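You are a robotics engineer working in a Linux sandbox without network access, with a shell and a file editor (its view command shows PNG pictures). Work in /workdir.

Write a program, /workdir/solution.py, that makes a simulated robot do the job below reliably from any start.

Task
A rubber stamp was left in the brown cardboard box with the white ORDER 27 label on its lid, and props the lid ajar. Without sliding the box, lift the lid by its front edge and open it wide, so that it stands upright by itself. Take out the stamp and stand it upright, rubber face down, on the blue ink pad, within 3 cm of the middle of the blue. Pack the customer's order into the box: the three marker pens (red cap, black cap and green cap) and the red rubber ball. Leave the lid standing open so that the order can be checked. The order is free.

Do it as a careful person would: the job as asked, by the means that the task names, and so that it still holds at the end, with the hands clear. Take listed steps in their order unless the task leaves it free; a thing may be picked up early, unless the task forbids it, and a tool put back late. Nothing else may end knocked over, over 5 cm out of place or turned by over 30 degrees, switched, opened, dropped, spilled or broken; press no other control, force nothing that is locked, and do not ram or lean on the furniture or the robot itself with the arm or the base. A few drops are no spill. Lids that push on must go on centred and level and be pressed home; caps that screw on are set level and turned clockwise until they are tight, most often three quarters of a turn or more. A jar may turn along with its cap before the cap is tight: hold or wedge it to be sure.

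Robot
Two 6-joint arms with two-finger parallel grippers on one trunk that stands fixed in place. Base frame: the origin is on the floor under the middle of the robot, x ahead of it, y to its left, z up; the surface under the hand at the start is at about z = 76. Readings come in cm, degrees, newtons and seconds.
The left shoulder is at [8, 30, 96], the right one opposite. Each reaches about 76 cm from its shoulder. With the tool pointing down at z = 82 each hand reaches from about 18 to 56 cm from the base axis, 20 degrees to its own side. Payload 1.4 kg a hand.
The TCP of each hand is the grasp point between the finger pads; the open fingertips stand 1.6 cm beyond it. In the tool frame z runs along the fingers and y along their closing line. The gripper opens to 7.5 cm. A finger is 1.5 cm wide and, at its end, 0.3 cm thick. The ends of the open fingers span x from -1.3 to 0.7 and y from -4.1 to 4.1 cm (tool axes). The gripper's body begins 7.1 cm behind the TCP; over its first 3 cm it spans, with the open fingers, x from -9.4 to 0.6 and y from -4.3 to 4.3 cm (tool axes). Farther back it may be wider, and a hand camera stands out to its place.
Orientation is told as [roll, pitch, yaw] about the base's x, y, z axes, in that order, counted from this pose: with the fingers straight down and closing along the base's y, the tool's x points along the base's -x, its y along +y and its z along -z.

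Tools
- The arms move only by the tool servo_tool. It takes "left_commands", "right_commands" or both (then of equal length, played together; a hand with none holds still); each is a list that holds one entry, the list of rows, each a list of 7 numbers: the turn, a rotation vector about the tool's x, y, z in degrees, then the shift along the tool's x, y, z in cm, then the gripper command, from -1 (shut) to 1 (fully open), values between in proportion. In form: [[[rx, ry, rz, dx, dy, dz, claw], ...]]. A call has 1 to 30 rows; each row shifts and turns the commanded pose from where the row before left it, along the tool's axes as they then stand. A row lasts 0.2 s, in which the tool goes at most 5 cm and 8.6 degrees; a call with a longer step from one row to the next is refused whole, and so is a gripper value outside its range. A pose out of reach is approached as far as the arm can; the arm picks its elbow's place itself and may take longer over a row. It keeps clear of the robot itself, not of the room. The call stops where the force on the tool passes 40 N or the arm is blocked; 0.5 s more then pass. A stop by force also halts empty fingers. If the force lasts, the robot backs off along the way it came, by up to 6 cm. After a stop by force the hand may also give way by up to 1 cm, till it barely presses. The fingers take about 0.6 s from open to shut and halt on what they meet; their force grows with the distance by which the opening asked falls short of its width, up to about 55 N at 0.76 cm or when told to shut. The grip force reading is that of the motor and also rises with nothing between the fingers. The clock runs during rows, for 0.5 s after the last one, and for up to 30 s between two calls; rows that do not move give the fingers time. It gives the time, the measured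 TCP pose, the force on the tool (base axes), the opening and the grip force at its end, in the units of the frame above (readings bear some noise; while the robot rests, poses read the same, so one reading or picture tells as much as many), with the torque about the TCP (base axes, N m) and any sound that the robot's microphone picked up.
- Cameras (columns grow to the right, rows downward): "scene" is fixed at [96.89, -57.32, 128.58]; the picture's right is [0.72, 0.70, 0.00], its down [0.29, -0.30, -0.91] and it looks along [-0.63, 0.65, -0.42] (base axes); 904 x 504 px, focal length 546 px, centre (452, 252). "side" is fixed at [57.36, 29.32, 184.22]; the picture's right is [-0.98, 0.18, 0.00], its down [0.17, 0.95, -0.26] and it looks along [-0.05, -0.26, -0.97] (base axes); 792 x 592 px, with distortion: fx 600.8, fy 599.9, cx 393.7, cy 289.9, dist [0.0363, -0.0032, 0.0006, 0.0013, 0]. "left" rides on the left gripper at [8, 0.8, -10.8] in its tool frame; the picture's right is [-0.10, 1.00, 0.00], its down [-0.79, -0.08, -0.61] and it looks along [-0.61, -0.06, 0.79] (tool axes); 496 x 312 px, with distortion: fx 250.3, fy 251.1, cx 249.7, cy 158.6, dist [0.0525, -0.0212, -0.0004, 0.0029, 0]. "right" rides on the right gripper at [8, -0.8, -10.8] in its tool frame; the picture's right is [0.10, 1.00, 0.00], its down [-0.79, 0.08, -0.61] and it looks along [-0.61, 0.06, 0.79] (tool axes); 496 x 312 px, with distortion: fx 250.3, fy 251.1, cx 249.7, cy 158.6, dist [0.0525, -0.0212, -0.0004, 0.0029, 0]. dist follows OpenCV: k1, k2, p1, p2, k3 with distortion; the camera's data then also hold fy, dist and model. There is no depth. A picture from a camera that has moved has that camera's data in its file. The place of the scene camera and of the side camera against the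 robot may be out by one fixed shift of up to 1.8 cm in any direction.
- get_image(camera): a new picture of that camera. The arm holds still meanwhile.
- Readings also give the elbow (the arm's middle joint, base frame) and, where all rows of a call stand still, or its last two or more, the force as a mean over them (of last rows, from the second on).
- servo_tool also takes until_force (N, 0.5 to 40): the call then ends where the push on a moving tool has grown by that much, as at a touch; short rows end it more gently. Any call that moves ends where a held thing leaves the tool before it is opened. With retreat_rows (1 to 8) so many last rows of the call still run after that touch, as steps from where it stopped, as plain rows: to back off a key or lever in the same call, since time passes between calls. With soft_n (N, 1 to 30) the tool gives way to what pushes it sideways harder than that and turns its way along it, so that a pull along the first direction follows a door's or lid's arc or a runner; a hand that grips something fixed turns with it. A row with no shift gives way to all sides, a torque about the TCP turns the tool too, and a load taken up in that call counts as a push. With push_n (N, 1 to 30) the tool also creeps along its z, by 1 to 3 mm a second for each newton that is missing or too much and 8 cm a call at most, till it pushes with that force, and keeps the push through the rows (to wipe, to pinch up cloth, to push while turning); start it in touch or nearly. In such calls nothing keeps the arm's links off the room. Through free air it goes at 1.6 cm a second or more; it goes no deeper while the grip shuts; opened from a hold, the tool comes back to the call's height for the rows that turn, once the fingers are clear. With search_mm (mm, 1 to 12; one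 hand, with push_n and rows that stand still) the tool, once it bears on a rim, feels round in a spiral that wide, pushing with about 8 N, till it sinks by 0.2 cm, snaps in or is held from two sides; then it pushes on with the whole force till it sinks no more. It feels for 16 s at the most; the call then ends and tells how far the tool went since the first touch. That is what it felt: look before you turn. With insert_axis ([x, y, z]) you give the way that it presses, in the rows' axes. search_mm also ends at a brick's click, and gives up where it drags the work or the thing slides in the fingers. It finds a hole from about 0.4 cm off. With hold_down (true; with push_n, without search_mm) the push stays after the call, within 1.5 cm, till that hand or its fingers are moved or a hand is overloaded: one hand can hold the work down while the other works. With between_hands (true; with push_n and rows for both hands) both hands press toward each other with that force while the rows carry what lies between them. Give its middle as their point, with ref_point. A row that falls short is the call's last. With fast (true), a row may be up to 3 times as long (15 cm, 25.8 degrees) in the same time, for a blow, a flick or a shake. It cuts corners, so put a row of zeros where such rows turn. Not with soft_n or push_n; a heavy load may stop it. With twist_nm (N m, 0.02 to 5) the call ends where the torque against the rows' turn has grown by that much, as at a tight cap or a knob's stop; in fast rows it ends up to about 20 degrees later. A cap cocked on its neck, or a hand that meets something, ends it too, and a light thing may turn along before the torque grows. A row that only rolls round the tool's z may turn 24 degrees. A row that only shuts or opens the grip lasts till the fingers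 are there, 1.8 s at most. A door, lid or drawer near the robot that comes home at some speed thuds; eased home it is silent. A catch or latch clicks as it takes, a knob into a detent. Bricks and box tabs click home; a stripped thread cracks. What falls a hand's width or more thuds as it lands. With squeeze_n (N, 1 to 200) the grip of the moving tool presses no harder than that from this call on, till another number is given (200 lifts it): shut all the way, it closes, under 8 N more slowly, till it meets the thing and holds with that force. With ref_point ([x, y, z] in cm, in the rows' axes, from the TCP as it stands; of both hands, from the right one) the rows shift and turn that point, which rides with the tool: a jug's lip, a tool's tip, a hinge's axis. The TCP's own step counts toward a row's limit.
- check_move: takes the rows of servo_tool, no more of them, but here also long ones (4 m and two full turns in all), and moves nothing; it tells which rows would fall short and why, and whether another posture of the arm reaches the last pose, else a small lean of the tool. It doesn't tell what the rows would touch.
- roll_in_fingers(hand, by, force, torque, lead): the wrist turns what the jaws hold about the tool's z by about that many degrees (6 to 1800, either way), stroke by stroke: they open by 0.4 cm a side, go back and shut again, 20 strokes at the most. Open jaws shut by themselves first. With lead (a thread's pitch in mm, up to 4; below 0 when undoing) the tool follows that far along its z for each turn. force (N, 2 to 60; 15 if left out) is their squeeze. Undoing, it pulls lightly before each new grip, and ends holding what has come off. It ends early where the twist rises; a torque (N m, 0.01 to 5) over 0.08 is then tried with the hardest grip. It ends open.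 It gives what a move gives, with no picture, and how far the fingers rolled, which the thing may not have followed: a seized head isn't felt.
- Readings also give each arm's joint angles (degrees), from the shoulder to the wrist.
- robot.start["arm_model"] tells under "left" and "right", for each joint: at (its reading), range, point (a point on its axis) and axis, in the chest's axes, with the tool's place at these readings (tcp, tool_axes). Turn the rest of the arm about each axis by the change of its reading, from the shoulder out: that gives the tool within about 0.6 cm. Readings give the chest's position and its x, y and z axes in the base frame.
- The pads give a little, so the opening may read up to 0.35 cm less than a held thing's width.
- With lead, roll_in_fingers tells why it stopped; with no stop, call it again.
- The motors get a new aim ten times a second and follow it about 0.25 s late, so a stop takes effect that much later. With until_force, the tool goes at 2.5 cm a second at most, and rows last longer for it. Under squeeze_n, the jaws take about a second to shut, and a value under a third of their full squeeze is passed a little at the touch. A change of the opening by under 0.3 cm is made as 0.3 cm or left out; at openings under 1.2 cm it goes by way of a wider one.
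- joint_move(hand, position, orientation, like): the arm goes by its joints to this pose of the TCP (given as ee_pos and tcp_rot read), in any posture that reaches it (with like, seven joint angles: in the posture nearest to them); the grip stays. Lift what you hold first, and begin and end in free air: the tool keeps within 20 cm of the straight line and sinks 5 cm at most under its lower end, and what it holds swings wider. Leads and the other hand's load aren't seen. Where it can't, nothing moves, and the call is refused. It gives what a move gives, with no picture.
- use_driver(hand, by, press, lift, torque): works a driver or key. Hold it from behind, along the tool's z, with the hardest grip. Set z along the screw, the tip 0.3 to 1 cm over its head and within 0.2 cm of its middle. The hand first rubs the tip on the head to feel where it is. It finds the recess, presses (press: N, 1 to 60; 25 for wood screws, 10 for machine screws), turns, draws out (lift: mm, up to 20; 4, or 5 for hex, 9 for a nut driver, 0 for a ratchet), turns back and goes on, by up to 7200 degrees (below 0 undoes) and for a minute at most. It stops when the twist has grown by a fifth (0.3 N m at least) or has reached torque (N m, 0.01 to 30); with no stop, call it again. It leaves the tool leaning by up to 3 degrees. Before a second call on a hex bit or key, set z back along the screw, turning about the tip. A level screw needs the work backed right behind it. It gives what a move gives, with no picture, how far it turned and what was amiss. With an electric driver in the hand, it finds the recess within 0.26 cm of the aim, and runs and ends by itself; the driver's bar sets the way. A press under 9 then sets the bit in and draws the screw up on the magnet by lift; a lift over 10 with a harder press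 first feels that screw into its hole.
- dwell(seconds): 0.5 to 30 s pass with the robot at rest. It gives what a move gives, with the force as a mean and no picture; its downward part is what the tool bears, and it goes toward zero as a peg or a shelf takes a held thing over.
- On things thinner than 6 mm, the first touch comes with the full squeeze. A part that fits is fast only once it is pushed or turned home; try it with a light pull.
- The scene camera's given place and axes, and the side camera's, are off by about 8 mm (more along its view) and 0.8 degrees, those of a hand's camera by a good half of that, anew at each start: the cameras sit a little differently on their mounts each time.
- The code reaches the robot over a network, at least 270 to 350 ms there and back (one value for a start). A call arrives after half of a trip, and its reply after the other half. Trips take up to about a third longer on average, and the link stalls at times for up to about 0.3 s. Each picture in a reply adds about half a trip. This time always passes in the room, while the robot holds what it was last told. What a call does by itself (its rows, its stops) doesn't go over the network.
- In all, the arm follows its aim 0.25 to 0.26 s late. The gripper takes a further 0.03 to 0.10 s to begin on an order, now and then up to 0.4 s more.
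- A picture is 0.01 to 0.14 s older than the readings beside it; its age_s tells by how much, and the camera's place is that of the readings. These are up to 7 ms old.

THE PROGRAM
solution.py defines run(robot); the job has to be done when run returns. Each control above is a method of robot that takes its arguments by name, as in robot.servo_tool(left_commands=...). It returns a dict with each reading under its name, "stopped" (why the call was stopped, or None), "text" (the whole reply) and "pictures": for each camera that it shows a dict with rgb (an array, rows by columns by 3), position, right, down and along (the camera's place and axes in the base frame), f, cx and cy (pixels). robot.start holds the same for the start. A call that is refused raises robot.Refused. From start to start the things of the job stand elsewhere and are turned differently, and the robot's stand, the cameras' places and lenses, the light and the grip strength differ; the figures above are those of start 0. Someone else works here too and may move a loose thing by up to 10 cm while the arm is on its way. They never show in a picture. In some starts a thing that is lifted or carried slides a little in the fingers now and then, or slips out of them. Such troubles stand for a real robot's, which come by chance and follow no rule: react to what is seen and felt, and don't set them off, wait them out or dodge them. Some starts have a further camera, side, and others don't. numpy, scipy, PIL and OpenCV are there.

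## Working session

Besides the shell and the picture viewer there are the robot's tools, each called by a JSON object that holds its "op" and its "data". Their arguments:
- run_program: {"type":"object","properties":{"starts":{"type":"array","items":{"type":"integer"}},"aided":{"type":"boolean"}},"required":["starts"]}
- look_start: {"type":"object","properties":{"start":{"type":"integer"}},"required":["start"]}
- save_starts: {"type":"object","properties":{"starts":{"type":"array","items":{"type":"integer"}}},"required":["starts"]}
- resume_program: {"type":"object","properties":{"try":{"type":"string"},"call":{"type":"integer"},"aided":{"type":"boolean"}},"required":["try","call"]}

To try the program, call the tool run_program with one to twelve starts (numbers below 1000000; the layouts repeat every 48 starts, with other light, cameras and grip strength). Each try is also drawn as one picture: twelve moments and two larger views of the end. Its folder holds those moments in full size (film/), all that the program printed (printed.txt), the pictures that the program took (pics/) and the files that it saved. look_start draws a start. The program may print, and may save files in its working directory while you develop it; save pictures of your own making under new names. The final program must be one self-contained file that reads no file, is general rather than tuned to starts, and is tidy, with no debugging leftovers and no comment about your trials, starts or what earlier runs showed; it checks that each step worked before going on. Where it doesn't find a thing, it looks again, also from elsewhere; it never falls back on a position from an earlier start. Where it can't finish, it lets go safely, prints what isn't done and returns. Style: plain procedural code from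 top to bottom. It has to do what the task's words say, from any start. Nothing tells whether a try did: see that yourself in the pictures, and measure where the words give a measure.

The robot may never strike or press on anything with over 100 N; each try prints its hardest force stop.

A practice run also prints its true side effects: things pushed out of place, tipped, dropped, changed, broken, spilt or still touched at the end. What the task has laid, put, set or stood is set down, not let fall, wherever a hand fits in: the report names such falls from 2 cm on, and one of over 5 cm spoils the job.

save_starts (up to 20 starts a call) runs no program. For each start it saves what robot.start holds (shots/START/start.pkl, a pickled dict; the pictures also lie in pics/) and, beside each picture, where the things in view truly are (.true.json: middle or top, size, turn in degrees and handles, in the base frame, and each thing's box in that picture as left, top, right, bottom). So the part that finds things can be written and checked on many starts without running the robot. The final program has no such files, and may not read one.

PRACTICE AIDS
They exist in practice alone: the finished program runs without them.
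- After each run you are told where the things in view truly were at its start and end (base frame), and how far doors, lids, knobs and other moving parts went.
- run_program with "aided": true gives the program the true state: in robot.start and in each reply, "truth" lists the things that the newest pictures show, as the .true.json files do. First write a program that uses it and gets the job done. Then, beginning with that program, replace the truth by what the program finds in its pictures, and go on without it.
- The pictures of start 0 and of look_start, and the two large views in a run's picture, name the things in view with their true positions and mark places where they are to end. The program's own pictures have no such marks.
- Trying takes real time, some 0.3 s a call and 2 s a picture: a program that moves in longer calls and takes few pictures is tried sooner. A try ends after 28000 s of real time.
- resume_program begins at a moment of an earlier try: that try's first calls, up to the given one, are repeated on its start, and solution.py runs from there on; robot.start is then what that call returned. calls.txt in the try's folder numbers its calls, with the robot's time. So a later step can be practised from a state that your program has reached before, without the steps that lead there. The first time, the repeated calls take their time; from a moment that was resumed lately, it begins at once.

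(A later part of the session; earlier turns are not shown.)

```bash
cd /workdir; wc -l src/*.py; cat src/a_geom.py src/b_move.py
```

```text
  165 src/a_geom.py
  238 src/b_move.py
   92 src/c_cam.py
  137 src/d_box.py
  200 src/e_calib.py
  252 src/f_things.py
  219 src/g_lid.py
  161 src/h_plan.py
  180 src/i_look.py
  198 src/j_carry.py
  114 src/z_run.py
 1956 total
"""Open the order box, stand the stamp on the ink pad, pack three pens and a ball."""
import itertools

import cv2
import numpy as np
from scipy.ndimage import map_coordinates
from scipy.spatial.transform import Rotation

TABLE = 76.0
UP = np.array([0.0, 0.0, 1.0])
SIDE = {'right': -1, 'left': 1}
OPEN = 7.5
PICK = np.random.default_rng(0)

# What the program knows so far: the last reply, the two hands, the box and the loose things.
S = {}


class Trouble(Exception):
    """A step did not work; the text says what was seen or felt."""


def attempt(step, *arguments):
    """Do a step; returns whether it worked."""
    try:
        step(*arguments)
    except Trouble as trouble:
        print('Setback:', trouble)
        dbg('TROUBLE', step.__name__, trouble)
        return False
    return True


# ---------------------------------------------------------------- geometry

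def unit(v):
    v = np.asarray(v, float)
    return v / np.maximum(np.linalg.norm(v, axis=-1, keepdims=True), 1e-9)


def rot(v):
    return Rotation.from_rotvec(np.array(v, float), degrees=True).as_matrix()


def rotvec(R):
    return Rotation.from_matrix(R).as_rotvec(degrees=True)


def pose(R, p):
    R, p = np.asarray(R, float), np.asarray(p, float)
    T = np.zeros(np.broadcast_shapes(R.shape[:-2], p.shape[:-1]) + (4, 4))
    T[..., :3, :3], T[..., :3, 3], T[..., 3, 3] = R, p, 1
    return T


def twist(x):
    """Pose from a rotation vector (degrees) and a shift."""
    return pose(rot(x[:3]), x[3:6])


def untwist(T):
    return np.r_[rotvec(T[:3, :3]), T[:3, 3]]


def level(x, y, yaw, z=TABLE):
    return pose(rot([0, 0, yaw]), [x, y, z])


def yaw_of(T):
    return np.degrees(np.arctan2(T[1, 0], T[0, 0]))


def inv(T):
    return np.linalg.inv(T)


def apply(T, P):
    return np.asarray(P, float) @ np.swapaxes(T[..., :3, :3], -1, -2) + (T[..., None, :3, 3] if T.ndim > 2 else T[:3, 3])


def shifted(T, d):
    return pose(T[..., :3, :3], T[..., :3, 3] + d)


def tool_axes(heading, tilt, roll):
    """Tool leaning by tilt from straight down towards heading, then rolled about its own axis."""
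    angles = np.stack(np.broadcast_arrays(heading, -np.asarray(tilt), roll), -1)
    return Rotation.from_euler('ZYZ', angles, degrees=True).as_matrix() @ np.diag([-1.0, 1.0, -1.0])


def line(A, B, step=1.0, turn=3.0):
    """Poses along the straight way from A (left out) to B."""
    v, d = rotvec(A[:3, :3].T @ B[:3, :3]), B[:3, 3] - A[:3, 3]
    n = max(1, int(np.ceil(max(np.linalg.norm(d) / step, np.linalg.norm(v) / turn))))
    t = np.arange(1, n + 1)[:, None] / n
    return pose(A[:3, :3] @ rot(t * v), A[:3, 3] + t * d)


def solve(residual, x, spread, soft, rounds=4):
    """Robust least squares with a zero-mean prior; returns x, the residuals and what the data tell about x."""
    x, prior = np.array(x, float), np.diag(1 / np.asarray(spread, float) ** 2)
    for _ in range(rounds):
        r = residual(x)
        J = np.stack([(residual(x + e) - r) / 1e-3 for e in np.eye(len(x)) * 1e-3], -1)
        step = np.zeros(len(x))
        for _ in range(4):
            Jw = J / (1 + ((r + J @ step) / soft) ** 2)[:, None]
            step = -np.linalg.solve(Jw.T @ J + prior, Jw.T @ r + prior @ x)
        x += step
    return x, residual(x), Jw.T @ J


# ---------------------------------------------------------------- arm kinematics

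UPPER_ARM, FOREARM, ELBOW_BEND, WRIST_LINK = 26.4, 25.23, np.radians(13.76), 7.4
WRIST_TO_TCP = np.array([4.40, 0.0, 16.63])
# The elbow is kept well bent, since a nearly straight arm sags and swings.
JOINT_LOW = np.array([-100.0, -60.0, 35.0, -88.0, -88.0, -118.0])
JOINT_HIGH = np.array([100.0, 110.0, 170.0, 88.0, 88.0, 118.0])
FRICTION_LAG = np.array([0.22, 0.7, 0.45, 0.38, 0.3, 0.26])


def arm_root(hand):
    return np.array([6.0, 30.0 * SIDE[hand], 96.0]) + S[hand]['base']


def joints(hand, T):
    """Six joint angles for tool poses; beyond the reach the elbow angle falls below its range."""
    R = T[..., :3, :3]
    W = T[..., :3, 3] - R @ WRIST_TO_TCP - arm_root(hand)
    swing = np.arctan2(W[..., 1], W[..., 0])
    c, s = np.cos(swing)[..., None], np.sin(swing)[..., None]
    ahead, across = c * R[..., 0, :] + s * R[..., 1, :], c * R[..., 1, :] - s * R[..., 0, :]
    pitch = (np.arctan2(ahead[..., 2], R[..., 2, 2]) + np.pi / 2) % (2 * np.pi) - np.pi / 2
    r = np.hypot(W[..., 0], W[..., 1]) - 2 - WRIST_LINK * np.sin(pitch)
    z = W[..., 2] - WRIST_LINK * np.cos(pitch)
    fold = np.arccos(np.clip((r * r + z * z - UPPER_ARM ** 2 - FOREARM ** 2) / (2 * UPPER_ARM * FOREARM), -1, 1))
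    lift = np.arctan2(r, z) - np.arctan2(FOREARM * np.sin(fold), UPPER_ARM + FOREARM * np.cos(fold))
    return np.degrees(np.stack([swing, lift, fold + ELBOW_BEND, pitch - lift - fold - ELBOW_BEND,
                                -np.arcsin(np.clip(across[..., 2], -1, 1)),
                                np.arctan2(across[..., 0], across[..., 1])], -1))


def arm_points(hand, q):
    """Elbow, wrist joint and wrist centre."""
    a = np.radians(q)
    bends = np.stack([a[..., 1], a[..., 1] + a[..., 2] - ELBOW_BEND, a[..., 1] + a[..., 2] + a[..., 3]], -1)
    links = np.array([UPPER_ARM, FOREARM, WRIST_LINK])
    r, z = 2 + np.cumsum(links * np.sin(bends), -1), np.cumsum(links * np.cos(bends), -1)
    return arm_root(hand) + np.stack([r * np.cos(a[..., :1]), r * np.sin(a[..., :1]), z], -1)


def tool_at(hand, q):
    q = np.asarray(q, float)
    R = (Rotation.from_euler('ZYX', np.stack([q[..., 0], q[..., 1:4].sum(-1), q[..., 4]], -1), degrees=True).as_matrix()
         @ rot(q[..., 5:6] * UP))
    return pose(R, arm_points(hand, q)[..., 2, :] + R @ WRIST_TO_TCP)


def slack(hand, T):
    """Degrees left to the nearest joint limit."""
    q = joints(hand, T) - S[hand]['offset']
    return np.minimum(q - JOINT_LOW, JOINT_HIGH - q).min(-1)


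# ---------------------------------------------------------------- moving the arms
# Plans use true poses. The readings differ from them by joint offsets and a shift of the arm's base,
# which are measured with the hand cameras.

def call(tool, **arguments):
    try:
        return getattr(S['robot'], tool)(**arguments)
    except S['robot'].Refused as refusal:
        raise Trouble('the robot refused a call: %s' % refusal)


def wait(seconds):
    S['reply'] = call('dwell', seconds=seconds)


def read_tool(reply, hand):
    R = Rotation.from_euler('xyz', reply[hand + '_tcp_rot'], degrees=True).as_matrix() @ np.diag([-1.0, 1.0, -1.0])
    return pose(R, reply[hand + '_ee_pos'] + S[hand]['base'])


def read_joints(hand):
    return joints(hand, read_tool(S['reply'], hand))


def where(hand):
    return tool_at(hand, read_joints(hand) + S[hand]['offset'])


def width(hand):
    return S['reply'][hand + '_width']


def rebase(hand, lean=None):
    """Take up the commanded pose afresh from the readings."""
    arm = S[hand]
    if lean is not None:
        arm['lean'] = np.full(6, lean)
    arm['goal'] = read_joints(hand)
    arm['aim'] = arm['goal'] + FRICTION_LAG * arm['lean']


def follow(hand, path, opening=None, **options):
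    """Take the tool through true poses, one to a row, leading each joint by its friction; returns why it stopped."""
    arm = S[hand]
    if opening is not None:
        arm['opening'] = opening
    claw = float(np.clip(2 * arm['opening'] / OPEN - 1, -1, 1))
    steps, lean, last, aim = [], arm['lean'], arm['goal'], tool_at(hand, arm['aim'])
    for q in joints(hand, np.asarray(path)) - arm['offset']:
        lean, last = np.clip(lean + (q - last) / 0.2, -1, 1), q
        for T in line(aim, tool_at(hand, q + FRICTION_LAG * lean), 4.5, 8.0):
            steps.append(([float(v) for v in untwist(inv(aim) @ T)] + [claw], joints(hand, T), lean, q))
            aim = T
    for first in range(0, len(steps), 30):
        chunk = steps[first:first + 30]
        S['reply'] = call('servo_tool', **{hand + '_commands': [[s[0] for s in chunk]]}, **options)
        _, arm['aim'], arm['lean'], arm['goal'] = chunk[-1]
        miss = untwist(inv(tool_at(hand, arm['goal'])) @ read_tool(S['reply'], hand))
        if S['reply']['stopped'] or np.linalg.norm(miss[3:]) > 2.5 or np.linalg.norm(miss[:3]) > 5:
            rebase(hand, 0.0)
            return S['reply']['stopped'] or 'fell short'
    if 'out of reach' in S['reply']['text']:
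        rebase(hand)
    return None


def eased(A, B, step, turn):
    """The straight way from A to B with a gentle start and end."""
    n = len(line(A, B, step / 1.5, turn / 1.5))
    t = (np.arange(1, n + 1) / n)[:, None]
    t = t * t * (3 - 2 * t)
    return pose(A[:3, :3] @ rot(t * rotvec(A[:3, :3].T @ B[:3, :3])), A[:3, 3] + t * (B[:3, 3] - A[:3, 3]))


def aimed(hand):
    return tool_at(hand, S[hand]['goal'] + S[hand]['offset'])


def glide(hand, goal, step=1.2, **options):
    """Move the tool in a straight line, as nearly as the joints allow."""
    path, offset = eased(aimed(hand), goal, step, 4.0), S[hand]['offset']
    within = tool_at(hand, np.clip(joints(hand, path) - offset, JOINT_LOW - [0, 0, 6, 0, 0, 0], JOINT_HIGH) + offset)
    if np.linalg.norm((within - path)[:, :3, 3], axis=1).max() > 1.2:
        raise Trouble('a pose is out of reach of the %s arm' % hand)
    return follow(hand, within, **options)


def settle(hand, goal, within, tries):
    """Correct what friction has left until the tool is at the goal; within may differ between the base's axes."""
    for _ in range(tries):
        T = where(hand)
        if np.linalg.norm((T - goal)[:3, 3] / within) < 1 and np.linalg.norm(untwist(inv(goal) @ T)[:3]) < 2:
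            break
        rebase(hand)
        glide(hand, goal, 0.8)


def set_fingers(hand, opening, **options):
    S[hand]['opening'] = opening
    row = [0.0] * 6 + [float(np.clip(2 * opening / OPEN - 1, -1, 1))]
    S['reply'] = call('servo_tool', **{hand + '_commands': [[row] * 2]}, **options)


# ---------------------------------------------------------------- keeping clear

def gripper_balls(hand, opening):
    """The gripper and its camera as balls (x, y, z, radius) in the tool frame, the two fingertips first."""
    w = opening / 2
    balls = [(0.2, k * (w + 0.1), 1.3, 0.35) for k in (-1, 1)]
    for k in (-1, 1):
        for z, far, thick in ((0.3, -1.2, 0.5), (-0.9, -2.0, 0.8), (-2.2, -3.0, 1.2), (-3.6, -4.0, 1.7), (-5.2, -5.5, 2.3)):
            r = max(thick / 2, 0.35)
            balls += [(x, k * (w + thick / 2), z, r) for x in np.linspace(0.7 - r, far + r, int(1.2 - far / 1.3) + 1)]
        balls += [(x, k * (w + 1.3), -6.9, 1.2) for x in (-0.4, -2.4, -4.4, -6.4, -8.4)]
    balls += [(x, y, -8.2, 1.9) for x in (-1.0, -4.4, -7.8) for y in (-3.2, 0, 3.2)]
    balls += [(-4.4, 0, -12.0, 3.8), (8.4, 0.8 * SIDE[hand], -11.3, 2.1), (5, 0, -13, 1.4), (2, 0, -14, 1.4)]
    return np.array(balls)


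def body_balls(hand, T, opening):
    """Centres and radii of balls that cover the gripper, the wrist and the forearm at tool poses T."""
    balls = gripper_balls(hand, opening)
    elbow, joint, centre = np.moveaxis(arm_points(hand, joints(hand, T)), -2, 0)
    normal = unit(np.cross(UP, centre - arm_root(hand)))
    motor = centre + 5.5 * unit(np.cross(centre - joint, normal))
    arm = [centre, motor, joint] + [joint + (elbow - joint) * t for t in (0.25, 0.5, 0.75, 1)]
    return np.concatenate([apply(T, balls[:, :3]), np.stack(arm, -2)], -2), np.r_[balls[:, 3], [4.3] * len(arm)]


def block(T, middle, half, rounding=0.0):
    return inv(T @ pose(np.eye(3), middle)), np.array(half, float), rounding


def gap_to(blocks, P, radii):
    """Least distance from balls to blocks."""
    gap = np.full(P.shape[:-2], 99.0)
    for T, half, rounding in blocks:
        d = np.abs(P.reshape(-1, 3) @ T[:3, :3].T + T[:3, 3]) - half
        outside = np.maximum(d, 0)
        d = np.sqrt(np.einsum('ij,ij->i', outside, outside)) + np.minimum(np.maximum(np.maximum(d[:, 0], d[:, 1]), d[:, 2]), 0)
        gap = np.minimum(gap, (d.reshape(P.shape[:-1]) - radii).min(-1) - rounding)
    return gap


def clearance(hand, T, opening, blocks, load=None, landing=False):
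    """Least distance of the arm (and of a load, given as balls in the tool frame) from the blocks and the table.

    In a landing the fingers may come near the table."""
    P, radii = body_balls(hand, T, opening)
    if load is not None:
        P, radii = np.concatenate([P, apply(T, load[:, :3])], -2), np.r_[radii, load[:, 3]]
    leeway = 2.0 * landing * (radii < 0.7)
    return np.minimum(gap_to(blocks, P, radii), (P[..., 2] - radii + leeway).min(-1) - TABLE)


def other(hand):
    return 'left' if hand == 'right' else 'right'


def arm_blocks(hand, parked=False):
    T = home(hand) if parked else where(hand)
    return ([block(np.eye(4), p, [4.3] * 3) for p in body_balls(hand, T, OPEN)[0][-7:]]
            + [block(T, [-4.2, 0, -6.5], [5.2, 6, 8]), block(T, [6, 0, -12], [4.5, 2.5, 2.5])])


def robot_blocks(hand, parked=False):
    """The other arm, where it is or where it will be parked, and the trunk."""
    return arm_blocks(other(hand), parked) + [block(np.eye(4), [2, 0, 85], [12, 40, 4.5]), block(np.eye(4), [0, 0, 110], [5, 5, 40])]


def joint_way(hand, stops, step=3.0):
    """Poses along straight lines in joint space through the stops, with a gentle start and end."""
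    q = joints(hand, np.asarray(stops))
    fine = np.vstack([q[:1]] + [np.linspace(a, b, 41)[1:] for a, b in zip(q, q[1:])])
    T = tool_at(hand, fine)
    turn = np.linalg.norm(rotvec(np.swapaxes(T[:-1, :3, :3], 1, 2) @ T[1:, :3, :3]), axis=1)
    length = np.r_[0, np.cumsum(np.hypot(np.linalg.norm(np.diff(T[:, :3, 3], axis=0), axis=1) / step, turn / (2.2 * step)) + 1e-9)]
    n = int(np.ceil(length[-1])) + 2
    pace = np.cumsum(np.minimum(np.minimum(np.arange(1, n + 1), np.arange(n, 0, -1)), 3))
    return tool_at(hand, np.stack([np.interp(pace / pace[-1] * length[-1], length, fine[:, j]) for j in range(6)], -1))


def home(hand):
    return pose(tool_axes(0, 10, 0), [30, 32 * SIDE[hand], 97])


def raised(hand, T, up, back):
    """A reachable pose higher up and nearer to the shoulder, tipped forward if the wrist needs it."""
    out = unit((T[:3, 3] - arm_root(hand)) * [1, 1, 0])
    for tip in (0, 10, 20, 30, 45):
        R = pose(rot(tip * np.cross(out, UP)) @ T[:3, :3], T[:3, 3] + up * UP - back * out)
        if slack(hand, R) > 1:
            return R
    return None


def route(hand, start, goal, blocks, load=None):
    """The shortest of a few ways that keeps clear of everything, or None."""
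    opening = width(hand)
    ends = clearance(hand, np.array([start, goal]), opening, blocks, load)
    lifts = ((5, 0), (10, 0), (8, 8), (16, 4), (12, 16))
    outs, ins = ([[]] + [[T] for T in (raised(hand, end, *l) for l in lifts) if T is not None] for end in (start, goal))
    ways = [[start] + a + via + b + [goal] for a in outs for b in ins for via in ([], [home(hand)])]
    ways.sort(key=lambda w: np.abs(np.diff(joints(hand, np.array(w)), axis=0)).max(1).sum())
    for margin in (3.5, 2.0):
        for way in ways:
            path = joint_way(hand, way, 1.5)
            near = [e - 0.4 + 0.3 * np.linalg.norm(path[:, :3, 3] - T[:3, 3], axis=1) for e, T in zip(ends, (start, goal))]
            if (clearance(hand, path, opening, blocks, load) > np.minimum(margin, np.minimum(*near))).all():
                return way
    return None


def travel(hand, goal, step=3.0):
    """Go to a pose through free air."""
    if slack(hand, goal) < -1:
        raise Trouble('a pose is out of reach of the %s arm' % hand)
    way = route(hand, aimed(hand), goal, scene_blocks() + robot_blocks(hand), load_of(hand))
    if way is None:
        raise Trouble('no clear way for the %s arm' % hand)
    must(follow(hand, joint_way(hand, way, step)))


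def must(stopped):
    if stopped:
        raise Trouble('a move was stopped: %s' % stopped)


def park(hand):
    if np.abs(aimed(hand) - home(hand)).max() > 0.1:
        travel(hand, home(hand))


def park_both():
    for hand in sorted(SIDE, key=lambda hand: -where(hand)[2, 3]):
        park(hand)
```

```bash
cd /workdir; cat src/h_plan.py src/j_carry.py
```

```text
# ---------------------------------------------------------------- planning where to grasp and where to set down

# The point of the tool frame that goes to the thing's middle, the openings to choose from, the widths of a good grip, the squeeze.
GRIPS = {'ball': ((-0.1, 0, 0.5), (7.0, 6.0), (3.6, 4.9), 22), 'stamp': ((-0.1, 0, 0.3), (6.0,), (1.0, 3.4), 40)}
GRIPS.update({name: ((-0.1, 0, 1.05), (4.4, 3.2), (1.2, 2.3), 30) for name in PENS})
LET_GO = 1.4
PEN_LANES, BALL_LANES = (2.3, -1.2, -4.7), (6.6, 7.0)


def above_ground(T, opening, ground, gap=0.25):
    """Raise tool poses just as far as the fingertips need."""
    tips = [(x, y, z) for x, z in ((0.7, 1.65), (-0.6, 1.65), (-3.4, -1.7)) for y in (-opening / 2 - 0.3, opening / 2 + 0.3)]
    rise = np.maximum(ground + gap - apply(T, tips)[..., 2].min(-1), 0)
    return shifted(T, rise[..., None] * UP), rise


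def lift_height(P):
    return np.where(in_tray(P), TRAY_WALL + 2.0, 4.5)


def backed(T, distance):
    return shifted(T, -distance * T[..., :3, 2])


def stand_off(T):
    """From where the hand camera has a last good look at a thing and its neighbours."""
    return shifted(backed(T, 7), 2 * UP)


def posture_cost(hand, T, ends):
    """Cost of tool poses by their lean and by how near they and the ends of their ways are to the joint limits."""
    room = np.min([slack(hand, stop) for stop in [T] + ends], 0)
    lean = np.degrees(np.arccos(np.clip(-T[:, 2, 2], -1, 1))) / 30 + np.abs(T[:, 2, 1]) * 8
    return np.where(room > 2, np.maximum(14 - room, 0) / 5 + lean + np.abs(joints(hand, T)[:, 5]) / 150, np.inf)


def crowding_cost(gap, least=0.35, wanted=1.8):
    return np.where(gap > least, 3 * np.maximum(wanted - gap, 0) ** 1.5, np.inf)


def arm_gap(hand, T, ends, opening, blocks):
    stops = [T] + [shifted(T, (end - T)[:, :3, 3] * part) for end in ends for part in (0.3, 0.65, 1)]
    return np.min([clearance(hand, stop, opening, blocks, landing=True) for stop in stops], 0)


def grasp_options(hand, name, T, count=5000):
    """Tool poses that grasp a thing at T, their openings and their costs."""
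    point, openings, _, _ = GRIPS[name]
    heading, middle = PICK.uniform(0, 360, count), np.tile(T[:3, 3], (count, 1))
    shift = PICK.choice([0, 0, -1.5, 1.5, -3], count) * (name in PENS)
    if name in PENS or (name == 'stamp' and T[2, 2] < 0.7):
        axis = T[:3, 0] if name in PENS else T[:3, 2]
        heading = np.degrees(np.arctan2(axis[1], axis[0])) + 180 * PICK.integers(2, size=count)
        middle += shift[:, None] * axis
    lean = PICK.normal(0, 9, (count, 1)).clip(-22, 22) * rot(heading[:, None] * UP)[:, :, 0]
    R = rot(lean) @ tool_axes(heading, PICK.uniform(-42, 68, count), 0)
    options, blocks = [], scene_blocks(name) + robot_blocks(hand, True)
    for rank, opening in enumerate(openings):
        G, rise = above_ground(pose(R, middle - R @ point), opening, support(T[:3, 3]))
        ends = [stand_off(G), shifted(G, lift_height(T[:3, 3]) * UP)]
        cost = posture_cost(hand, G, ends) + np.where(rise < 0.55, 3 * rise, np.inf) + np.abs(shift) / 2 + rank
        ok = np.flatnonzero(np.isfinite(cost))[:500]
        if len(ok):
            cost = cost[ok] + crowding_cost(arm_gap(hand, G[ok], [end[ok] for end in ends], opening, blocks))
            options += [option for option in zip(G[ok], itertools.repeat(opening), cost) if np.isfinite(option[2])]
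    return options


def relay_spots(count):
    """Places on the open bench between the things that are known to stand on it, and their costs."""
    corners = apply(S['box'], [[x, y, 0] for x in (TRAY_FRONT, 0) for y in (-TRAY_HALF, TRAY_HALF)])
    hull = cv2.convexHull(np.vstack([corners] + S['bench'])[:, :2].astype(np.float32))
    P = np.c_[PICK.uniform(25, 60, count), PICK.uniform(-16, 16, count), np.zeros(count)]
    inside = np.array([cv2.pointPolygonTest(hull, tuple(p[:2]), True) for p in P])
    far = np.max([np.linalg.norm((P - arm_root(hand))[:, :2], axis=1) for hand in SIDE], 0)
    return P, np.where((inside > 0) & ~in_tray(P, -3), np.maximum(far - 44, 0) / 4 + np.maximum(4 - inside, 0), np.inf)


def tray_spots(name, count):
    """Places and turns in the tray, and their costs: the ball keeps to its side, the pens to three lanes beside it."""
    B, stray = S['box'], PICK.random(count) < 0.3
    side = np.sign(apply(inv(B), S['things'].get('ball', np.eye(4))[:3, 3])[1] + 1e-6)
    lanes = np.array(PEN_LANES if name in PENS else BALL_LANES)
    y = np.where(stray, PICK.uniform(-8.5, 8.5, count), PICK.choice(lanes, count) + PICK.normal(0, 0.2, count))
    turn = PICK.normal(0, np.where(stray, 35, 6))
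    astray = np.abs(y[:, None] - lanes).min(1)
    cost = np.minimum(3 * astray + (turn / 7) ** 2, 12) if name in PENS else np.minimum(6 * astray, 20)
    return (apply(B, np.c_[PICK.uniform(TRAY_FRONT + 2, -4, count), side * y, np.zeros(count)]),
            yaw_of(B) + turn + (180 * PICK.integers(2, size=count) if name in PENS else PICK.uniform(0, 360, count)), cost)


def targets_for(name, goal, T, count):
    """Poses in which a thing may be set down in the tray, on the pad or on the bench, and their costs."""
    if goal == 'tray':
        P, yaw, cost = tray_spots(name, count)
    elif goal == 'pad':
        turn = PICK.normal(0, 30, count)
        P, cost = np.tile(S['things']['pad'][:3, 3], (count, 1)), (np.abs(turn) / 25) ** 2
        yaw = yaw_of(S['things']['pad']) + turn + 180 * PICK.integers(2, size=count)
    else:
        (P, cost), yaw = relay_spots(count), PICK.uniform(0, 360, count)
    R = rot(yaw[:, None] * UP)
    if name in PENS:
        R = R @ rot(PICK.normal(0, 14, (count, 1)) * [1, 0, 0] + [np.degrees(np.arctan2(T[2, 1], T[2, 2])), 0, 0])
    elif name == 'ball':
        R = R @ rot(PICK.normal(0, 22, (count, 3))) @ T[:3, :3]
    P[:, 2] = support(P) + SHAPES[name]['rests'][0][1]
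    targets, balls = pose(R, P), SHAPES[name]['balls']
    gap = gap_to(scene_blocks(name, goal), apply(targets, balls[:, :3]), balls[:, 3])
    front = gap_to(tray_blocks()[:1], apply(targets, balls[:, :3]), balls[:, 3])
    cost = cost + {'tray': crowding_cost(gap, 0.7, 1.5) + crowding_cost(front, 1.2, 2.8) / 2, 'pad': 0,
                   'bench': crowding_cost(gap, 1.5, 4) / 3}[goal]
    return targets[np.isfinite(cost)], cost[np.isfinite(cost)]


def placings(hand, name, goal, T, grips, costs, opening):
    """Ways to set down a thing that is now at T with one of the grips, cheapest first: cost, grip, tool pose, target."""
    targets, target_costs = targets_for(name, goal, T, 2500 if len(grips) > 1 else 15000)
    if not len(targets) or not len(grips):
        return []
    pairs = PICK.permutation(len(grips) * len(targets))[:40000]
    i, j = pairs % len(grips), pairs // len(grips)
    tool, rise = above_ground(targets[j] @ grips[i], opening, support(targets[j, :3, 3]), 0.2)
    over = shifted(tool, lift_height(tool[:, :3, 3])[:, None] * UP)
    cost = costs[i] + target_costs[j] + posture_cost(hand, tool, [over]) + np.where(rise < 1.0, 2 * rise, np.inf)
    ranked = np.argsort(cost)[:np.isfinite(cost).sum()]
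    ok = np.r_[ranked[:600], ranked[600::len(ranked) // 1000 + 1]]
    if not len(ok):
        return []
    cost = cost[ok] + crowding_cost(arm_gap(hand, tool[ok], [over[ok]], opening, scene_blocks(name) + robot_blocks(hand, True)), 0.5)
    return [(cost[k], i[ok[k]], tool[ok[k]], targets[j[ok[k]]]) for k in np.argsort(cost)[:40] if np.isfinite(cost[k])]


def carries(hand, name, goal, T):
    """Ways for one hand to bring a thing from T to the goal, cheapest first."""
    options = grasp_options(hand, name, T)
    if not options:
        return []
    grasps, openings, costs = (np.array(part) for part in zip(*options))
    found = placings(hand, name, goal, T, inv(T) @ grasps, costs, sum(GRIPS[name][2]) / 2 + LET_GO + 0.2)
    return [{'cost': cost, 'hand': hand, 'goal': goal, 'grasp': grasps[i], 'opening': openings[i], 'target': target}
            for cost, i, _, target in found]


def plan_move(name):
    """The cheapest way to bring a thing to its goal, if need be by setting it down for the other hand first."""
    T, goal = S['things'][name], 'pad' if name == 'stamp' else 'tray'
    for brush in (0.5, 1.1):
        S['brush'] = brush
        plans = [plan for hand in SIDE for plan in carries(hand, name, goal, T)[:1]]
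        if min([plan['cost'] for plan in plans], default=np.inf) > 9:
            for first in [plan for hand in SIDE for plan in carries(hand, name, 'bench', T)[:40:8]]:
                for second in [plan for hand in SIDE for plan in carries(hand, name, goal, first['target'])[:1]]:
                    plans.append(dict(first, cost=first['cost'] + second['cost'] + (7 if name == 'ball' else 3)))
        if plans:
            break
    else:
        raise Trouble('no way to bring the %s to the %s' % (name, goal))
    return min(plans, key=lambda plan: plan['cost'])


# ---------------------------------------------------------------- picking up and setting down

def gone_from(name, A, B):
    """How far the ends of a thing lie apart in two poses."""
    ends = np.array([[0, 0, 0]] + {'ball': [], 'pad': [], 'stamp': [[0, 0, -KNOB_HEIGHT]]}.get(name, [[6, 0, 0], [-6, 0, 0]]), float)
    return np.linalg.norm(apply(A, ends) - apply(B, ends), axis=1).max()


def grasp_moved(name, grasp, A, B):
    """The grasp, planned for a thing at A, carried over to the thing at B."""
    if name in PENS:
        return B @ inv(A) @ grasp
    return shifted(grasp, B[:3, 3] - A[:3, 3])


def reach_for(name):
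    """Bring a hand round a thing, following it with the hand camera; returns the plan."""
    def anything_moved():
        return any(gone_from(n, T, S['things'].get(n, T)) > 1.5 for n, T in planned_for.items()
                   if n == name or np.linalg.norm((S['things'].get(n, T) - plan['grasp'])[:3, 3]) < 14)

    def grasp():
        return grasp_moved(name, plan['grasp'], planned_for[name], S['things'][name])

    def still_there():
        return (refresh(look(hand), name) or false_alarm) and not anything_moved()
    seen_by, doubt, false_alarm = nearest_hand(S['things'][name][:3, 3]), False, False
    for _ in range(6):
        plan, planned_for = plan_move(name), dict(S['things'])
        hand = plan['hand']
        dbg('plan', name, hand, plan['goal'], plan['cost'], plan['opening'], 'tilt', np.degrees(np.arccos(-plan['grasp'][2, 2])))
        park(other(hand))
        if hand != seen_by:
            if not confirm(name, hand):
                raise Trouble('the %s is not where it was' % name)
            seen_by, false_alarm, doubt = hand, doubt and not anything_moved(), False
            if anything_moved():
                continue
            park(other(hand))
        if width(hand) < OPEN - 0.3:
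            set_fingers(hand, OPEN)
        travel(hand, stand_off(grasp()))
        if still_there():
            must(glide(hand, backed(grasp(), 3.2), 0.9, opening=plan['opening']))
            settle(hand, backed(grasp(), 3.2), 0.4, 2)
            if still_there():
                must(glide(hand, grasp(), 0.6))
                settle(hand, grasp(), (0.5, 0.5, 0.25), 4)
                dbg('at', (where(hand) - grasp())[:3, 3])
                return plan
            must(glide(hand, stand_off(plan['grasp'])))
        seen_by, doubt = None, not anything_moved()
    raise Trouble('the %s cannot be got between the fingers' % name)


def holding(hand, name):
    return GRIPS[name][2][0] < width(hand) < GRIPS[name][2][1]


def centred(name, G):
    """A thing's pose in the tool frame once the fingers have closed on it."""
    G = shifted(G, [0, -G[1, 3], 0])
    if name in PENS:
        G[:3, :3] = rot(np.degrees(np.cross(G[:3, 0], unit(G[:3, 0] * [1, 0, 1])))) @ G[:3, :3]
    return G


def pick_up(hand, name):
    arm, T = S[hand], S['things'][name]
    set_fingers(hand, 0, squeeze_n=GRIPS[name][3])
    dbg('closed', width(hand), S['reply'][hand + '_finger_force'])
    if not holding(hand, name):
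        raise Trouble('the fingers have missed the %s' % name)
    arm['holds'], arm['grip'], arm['taken'] = name, inv(centred(name, inv(where(hand)) @ T)), T
    del S['things'][name]
    rebase(hand)
    must(glide(hand, shifted(aimed(hand), lift_height(T[:3, 3]) * UP), 0.8))


def check_grip(hand, cam):
    """See how the thing now sits between the fingers; returns whether it has slid."""
    arm, name = S[hand], S[hand]['holds']
    if not holding(hand, name):
        raise Trouble('the %s has slipped out of the fingers' % name)
    tool, pivot = where(hand), pose(np.eye(3), GRIPS[name][0])
    x = np.array(list(itertools.product(np.arange(-12, 13) / 5, np.arange(-6, 10) / 5, [0] if name == 'ball' else range(-42, 43, 3))))
    T = tool @ pivot @ pose(rot(x[:, 2:] * [0, 1, 0]), x[:, [0, 0, 1]] * [1, 0, 1]) @ inv(pivot) @ inv(arm['grip'])
    score, *verdict = judge(cam, SHAPES[name], T, 0.22, [])
    size = np.linalg.norm(x * [1, 1, 0.08], axis=1)
    best, verdict = np.argmax(score - 0.1 * size), np.transpose([score] + verdict)
    dbg('grip', name, width(hand), x[best], verdict[best], verdict[size.argmin()])
    if score[best] < score[size.argmin()] + (0.35 if name in PENS else 0.2) or not convincing(verdict[best], 0.35, 0.8):
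        return False
    arm['grip'] = inv(T[best]) @ tool
    return True


def follow_pad(cam):
    """Note a new place of the pad if this picture or a fixed camera shows one; returns whether it did."""
    last = S['things']['pad']
    if find(cam, 'pad', last[:3, 3], 1, 0.25) is not None:
        return False
    for name in sorted(S['fixed'], reverse=True):
        T = find(look(name), 'pad', last[:3, 3], 13, 0.5)
        if T is not None:
            moved = gone_from('pad', T, last) > 1.5
            S['things']['pad'] = T if moved else last
            return moved
    return False


def put_down(hand, goal):
    """Carry what the hand holds to the goal, or to the bench if its grip does not allow that, and let go."""
    arm, name = S[hand], S[hand]['holds']
    check_grip(hand, look(hand))
    for _ in range(5):
        for place in (goal, 'bench'):
            ways = placings(hand, name, place, arm['taken'], arm['grip'][None], np.zeros(1), width(hand) + LET_GO + 0.2)
            if ways:
                break
        else:
            raise Trouble('no place to set down the %s' % name)
        cost, _, tool, target = ways[0]
        dbg('place', name, place, cost, untwist(inv(S['box']) @ target)[2:], 'tilt', np.degrees(np.arccos(-tool[2, 2])))
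        over = shifted(tool, lift_height(target[:3, 3]) * UP)
        travel(hand, over, 2.0)
        cam = look(hand)
        if not (check_grip(hand, cam) or (place == 'tray' and follow_tray()) or (place == 'pad' and follow_pad(cam))):
            break
    sag = apply(tool @ inv(arm['grip']), SHAPES[name]['balls'][:, :3])[:, 2] - SHAPES[name]['balls'][:, 3]
    tool = above_ground(shifted(tool, (support(target[:3, 3]) + 0.1 - sag.min()) * UP), width(hand), support(target[:3, 3]), 0.15)[0]
    must(glide(hand, shifted(tool, UP), 0.7))
    settle(hand, shifted(tool, UP), (0.45, 0.45, 0.25), 3)
    must(glide(hand, tool, 0.3))
    dbg('down', (where(hand) - tool)[:3, 3])
    let_go(hand)
    S['things'][name] = target
    must(glide(hand, over, 0.7))
    return place


def let_go(hand):
    set_fingers(hand, min(width(hand) + LET_GO, OPEN))
    wait(0.5)
    S[hand]['holds'] = None


def back_off(hand):
    """After a step has failed: set down what is still held, get clear and park."""
    name = S[hand]['holds']
    wait(0.5)
    rebase(hand)
    if name is not None and holding(hand, name):
        if not attempt(put_down, hand, 'bench') and S[hand]['holds'] and holding(hand, name):
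            lower_load(hand)
    S[hand]['holds'] = None
    if width(hand) < 4:
        set_fingers(hand, width(hand) + LET_GO)
    T = where(hand)
    ways = [end for end in (backed(T, 7), stand_off(T), shifted(T, 7 * UP)) if slack(hand, end) > 0]
    if ways and clearance(hand, T, width(hand), scene_blocks()) < 3:
        glide(hand, max(ways, key=lambda end: clearance(hand, line(T, end), width(hand), scene_blocks()).clip(None, 2).mean()), 0.8)


def recover():
    """Bring both hands empty to their parking places, as far as that can be done."""
    for hand in SIDE:
        attempt(back_off, hand)
    if not attempt(park_both):
        for hand in SIDE:
            attempt(rise_and_park, hand)


def rise_and_park(hand):
    for lift in ((12, 4), (6, 10), (2, 14)):
        T = raised(hand, where(hand), *lift)
        if T is not None and where(hand)[2, 3] < TABLE + 30 and attempt(glide, hand, T):
            break
    park(hand)


def lower_load(hand):
    """Set the load down right where it is."""
    balls, T = load_of(hand), where(hand)
    drop = (apply(T, balls[:, :3])[:, 2] - balls[:, 3]).min() - support(T[:3, 3])
    follow(hand, line(T, shifted(T, -drop * UP), 0.5), until_force=12)
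    let_go(hand)


def bring(name):
    """Move a thing to its goal or a step nearer to it, and look at where it has come to rest."""
    park_both()
    plan = reach_for(name)
    pick_up(plan['hand'], name)
    put_down(plan['hand'], plan['goal'])
    confirm(name)
```

```bash
cd /workdir; cat src/i_look.py src/z_run.py
```

```text
# ---------------------------------------------------------------- looking round

def nearest_hand(P):
    return min(SIDE, key=lambda hand: np.linalg.norm(P - arm_root(hand)))


def view(hand, target, points, distances=(24, 36), variety=0):
    """A picture of the points from as steep as can be, taken with this hand; variety asks for another side."""
    far = max(0.0, np.linalg.norm((target - arm_root(hand))[:2]) - 60)
    T, shown = viewpoints(hand, target, points, (distances[0] + far / 2, distances[1] + far))
    if not len(T):
        raise Trouble('no place to look from for the %s hand' % hand)
    eyes = (T @ eye(hand))[:, :3, 3]
    sight = unit(eyes - target)
    merit = 100 * shown + 45 * sight[:, 2] + 25 * variety * sight[:, 1] - np.abs(joints(hand, T) - read_joints(hand)).max(1) / 8
    best = max(np.argsort(-merit)[:80], key=lambda k: merit[k] - 100 * screened(box_blocks(), eyes[k], points).mean())
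    if width(hand) < OPEN - 0.3:
        set_fingers(hand, OPEN)
    travel(hand, T[best])
    return look(hand)


def outline_of(name):
    return apply(S['things'][name], SHAPES[name]['outline'][:, :3])


def track(cam, name, share):
    """A known thing's pose in this picture, or None. A flat view tells little about distance, so that is kept from before."""
    last = S['things'][name]
    sight = unit((last - cam['T'])[:3, 3])
    trust, away = min(1.6 * sight[2] ** 2, 1.0), unit(sight * [1, 1, 0])
    T = find(cam, name, last[:3, 3], 2.5, share)
    if T is None:
        return find(cam, name, last[:3, 3], 13, 0.7) if trust > 0.5 else None
    farther = (T - last)[:3, 3] @ away
    if abs(farther) > 2.5 or abs(T[2, 2] - last[2, 2]) > 0.5 and name == 'stamp':
        return T if trust > 0.5 else None
    if name == 'stamp' and trust < 0.5:
        T = pose(last[:3, :3], T[:3, 3])
    return shifted(T, (trust - 1) * farther * away)


def refresh(cam, wanted, names=None):
    """Update the things that this picture shows at or near their places; returns whether the wanted one is among them."""
    shown = []
    for name in names or list(S['things']):
        last = S['things'][name]
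        sight = cam['T'][:3, 3] - last[:3, 3]
        if name == wanted or (np.linalg.norm(sight) < 70 * unit(sight)[2] and in_view(cam, project(cam, outline_of(name))).mean() > 0.7):
            T = track(cam, name, 0.4 if name == wanted else 0.7)
            if T is not None and (name != 'pad' or name == wanted or gone_from(name, T, last) > 1.5):
                S['things'][name] = T
                shown.append(name)
    return wanted in shown


def discover(cam, names, centre, reach):
    for name in names:
        T = None if name in S['things'] else find(cam, name, centre, reach, 0.65)
        if T is not None:
            S['things'][name] = T


def confirm(name, hand=None):
    """Look at a thing from close by, and forget it if it is not there."""
    P = S['things'][name][:3, 3]
    for hand, variety in [(hand, 0)] * bool(hand) + [(nearest_hand(P), variety) for variety in (0, 2, -2)]:
        park(other(hand))
        if refresh(view(hand, P, np.vstack([ring(P, 8), outline_of(name)]), variety=variety), name):
            return True
    S['empty'].setdefault(name, []).append(P)
    del S['things'][name]
    return False


def within_reach(P):
    return np.linalg.norm((P - arm_root(nearest_hand(P)))[:2]) < 76


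def survey(names):
    """Find things that are not known: with the fixed cameras, then by going over the bench with the hand cameras."""
    def missing():
        return [name for name in names if name not in S['things']]
    B = S['box']
    if missing():
        park_both()
        for camera_name in sorted(S['fixed'], reverse=True):
            cam = look(camera_name)
            for name in missing():
                discover(cam, [name], apply(B, [-12, 0, 0]), 14)
                discover(cam, [name], apply(B, [-15, 10, 0]), 60)
                if name in S['things'] and not within_reach(S['things'][name][:3, 3]):
                    del S['things'][name]
    spots = [(-12, 0)] * int(S['lid'] > 60) + [(-24, -20), (-26, 24), (-24, 48), (-32, 0), (-6, 26), (-6, -22), (-4, 50), (-22, 64)]
    for variety, (x, y) in itertools.product((0, 1), spots):
        P = apply(B, [x, y, 1])
        if missing():
            hand = nearest_hand(P)
            park(other(hand))
            cam = view(hand, P, ring(P, 8 if in_tray(P) else 13), (28, 40), variety * (-SIDE[hand]))
            discover(cam, missing(), P, 28)
    return missing()


def tray_in(cam, reach, marked=0.84):
    """The box frame from the open tray in a picture, searched within reach of its last place, or None."""
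    shape, screens = SHAPES['tray'], screens_for(cam)[len(tray_blocks()):]
    middle, steps = pose(np.eye(3), [TRAY_FRONT / 2, 0, 0]), np.arange(-reach, reach + 0.1, 0.75)
    turns = np.linspace(-2 * reach, 2 * reach, int(reach) + 1)
    T = slid(S['box'] @ middle)(np.array(list(itertools.product(steps, steps, turns)))) @ inv(middle)
    score = np.concatenate([judge(cam, shape, part, 0.55, screens)[0] for part in np.array_split(T, len(T) // 1500 + 1)])
    T, verdict = sharpen(cam, shape, lambda x: slid(T[score.argmax()] @ middle)(x) @ inv(middle), (0.4, 0.4, 1.5), screens)
    dbg('tray', cam['name'], reach, untwist(inv(S['box']) @ T)[2:5], np.array(verdict))
    return T if verdict[1] > (0.5 if reach else 0.25) and verdict[2] > marked else None


def box_shift(B):
    corners = [[x, y, 0] for x in (TRAY_FRONT, 0) for y in (-TRAY_HALF, TRAY_HALF)]
    return np.linalg.norm(apply(B, corners) - apply(S['box'], corners), axis=1).max()


def move_box(B):
    """Note a new place of the box and of what is in it."""
    for name, T in S['things'].items():
        if in_tray(T[:3, 3]):
            S['things'][name] = B @ inv(S['box']) @ T
    S['box'] = B


def follow_tray():
    """Note a new place of the tray if the fixed cameras clearly show one; returns whether they did."""
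    cams = []
    for name in sorted(S['fixed'], reverse=True):
        cams.append(look(name))
        B = tray_in(cams[-1], 0, 0.74)
        if B is not None and box_shift(B) < 1.8:
            return False
    for cam in cams:
        B = tray_in(cam, 12)
        if B is not None and box_shift(B) > 2:
            move_box(B)
            return True
    return False


def lidded_box_in(cam):
    """The box frame from the nearly shut box in a picture, or None."""
    fit, B = spot_box(cam)
    if fit is None:
        return None
    B = cam['T'] @ inv(fit['T']) @ B
    middle = apply(B @ hinge(LID_AJAR), LABEL_MIDDLE)
    sight = middle - cam['T'][:3, 3]
    shift = sight * (S['box'][2, 3] - B[2, 3]) / sight[2]
    return level(*(B[:3, 3] + shift)[:2], yaw_of(B), S['box'][2, 3])


def relocate_box():
    """Find the box and the angle of its lid afresh."""
    def pictures():
        for name in sorted(S['fixed'], reverse=True):
            yield look(name)
        for variety in (0, 1, -1):
            middle = apply(S['box'], [-14, 0, 5])
            yield view(nearest_hand(middle), middle, ring(middle, 17), (34, 48), variety)
    park_both()
    for cam in pictures():
        B = lidded_box_in(cam) if S['lid'] < 60 else None
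        if B is not None:
            S['box'], S['lid'] = B, LID_AJAR
            if cam['hand']:
                return
        else:
            B = tray_in(cam, 12)
            if B is not None:
                S['box'] = B
                return check_lid(nearest_hand(B[:3, 3]))
    raise Trouble('the box is not to be seen')


# ---------------------------------------------------------------- the job

def take_over(robot):
    start = robot.start
    S.clear()
    S.update(robot=robot, reply=start, box=None, lid=LID_AJAR, misses=0, brush=0.5, things={}, empty={}, casts={}, bench=[],
             free=[np.array(start[hand + '_ee_pos'], float) for hand in SIDE],
             fixed={name: np.zeros(6) for name in start['pictures'] if name not in SIDE})
    for hand in SIDE:
        cam = camera(start['pictures'][hand])
        S[hand] = {'offset': np.zeros(6), 'base': np.zeros(3), 'opening': OPEN, 'holds': None, 'lens': cam, 'pictures': [cam['rgb']]}
        S[hand]['seat'] = inv(read_tool(start, hand)) @ cam['T']
        rebase(hand, 0.0)
        fit_mount(hand)


def measure_up():
    """Find the box and calibrate arms and cameras on it; it must stand still meanwhile."""
    S['views'] = []
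    find_box()
    park_both()
    for hand in ('left', 'right'):
        calibrate(hand)
        park(hand)
    for name in {cam['name'] for cam, _, _ in S['views']} - set(SIDE):
        B = lidded_box_in(look(name))
        dbg('still', name, B is not None and box_shift(B))
        if B is not None and box_shift(B) > 2:
            raise Trouble('the box has been moved')


def prepare():
    for _ in range(3):
        if attempt(measure_up):
            survey(('pad',) + ORDER)
            S['bench'] = [T[:3, 3] for T in S['things'].values()]
            return
        recover()
    raise Trouble('the box cannot be measured')


def done(name):
    """Whether a thing, as last seen, is where it belongs."""
    T = S['things'].get(name)
    if T is None or (name == 'stamp' and 'pad' not in S['things']):
        return False
    if name == 'stamp':
        return T[2, 2] > 0.9 and np.linalg.norm((T - S['things']['pad'])[:2, 3]) < 2.0
    return in_tray(outline_of(name), -0.5).all()


def see_to(name):
    """Find a thing and its goal, look at both from close by and bring it there."""
    needed = ['pad'] * (name == 'stamp') + [name]
    for thing in needed:
        if survey([thing]) or not confirm(thing):
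            raise Trouble('the %s is not to be seen' % thing)
    if not done(name):
        bring(name)


def move_things(failures):
    for _ in range(25):
        left = [name for name in failures if not done(name) and failures[name] < 5]
        if not left:
            return
        name = min(left, key=lambda name: failures[name] // 2)
        if not attempt(see_to, name):
            failures[name] += 1
            recover()


def inspect():
    """Look over the finished work once more."""
    follow_tray()
    for name in ('pad', 'stamp'):
        if name in S['things']:
            confirm(name)
    middle = apply(S['box'], [TRAY_FRONT / 2, 0, 1])
    hand = nearest_hand(middle)
    park(other(hand))
    cam = view(hand, middle, ring(middle, 9))
    for name in ORDER:
        if name in S['things'] and not refresh(cam, name, [name]):
            confirm(name)
    check_lid(hand)


def left_undone():
    jobs = {'open the lid wide': S['lid'] >= LID_UPRIGHT, 'stand the stamp on the pad': done('stamp')}
    jobs.update({'pack the ' + name: done(name) for name in ORDER})
    return [job for job, finished in jobs.items() if not finished]


def do_job():
    prepare()
    failures = dict.fromkeys(('stamp',) + ORDER, 0)
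    for _ in range(3):
        if S['lid'] < LID_UPRIGHT:
            open_lid()
        move_things(failures)
        if not attempt(inspect):
            recover()
        elif not left_undone():
            return


def run(robot):
    take_over(robot)
    attempt(do_job)
    recover()
    undone = left_undone()
    print('Not done: ' + ', '.join(undone) if undone else 'The lid stands open, the stamp is on the pad and the order is packed.')
    dbg('undone', undone)
```

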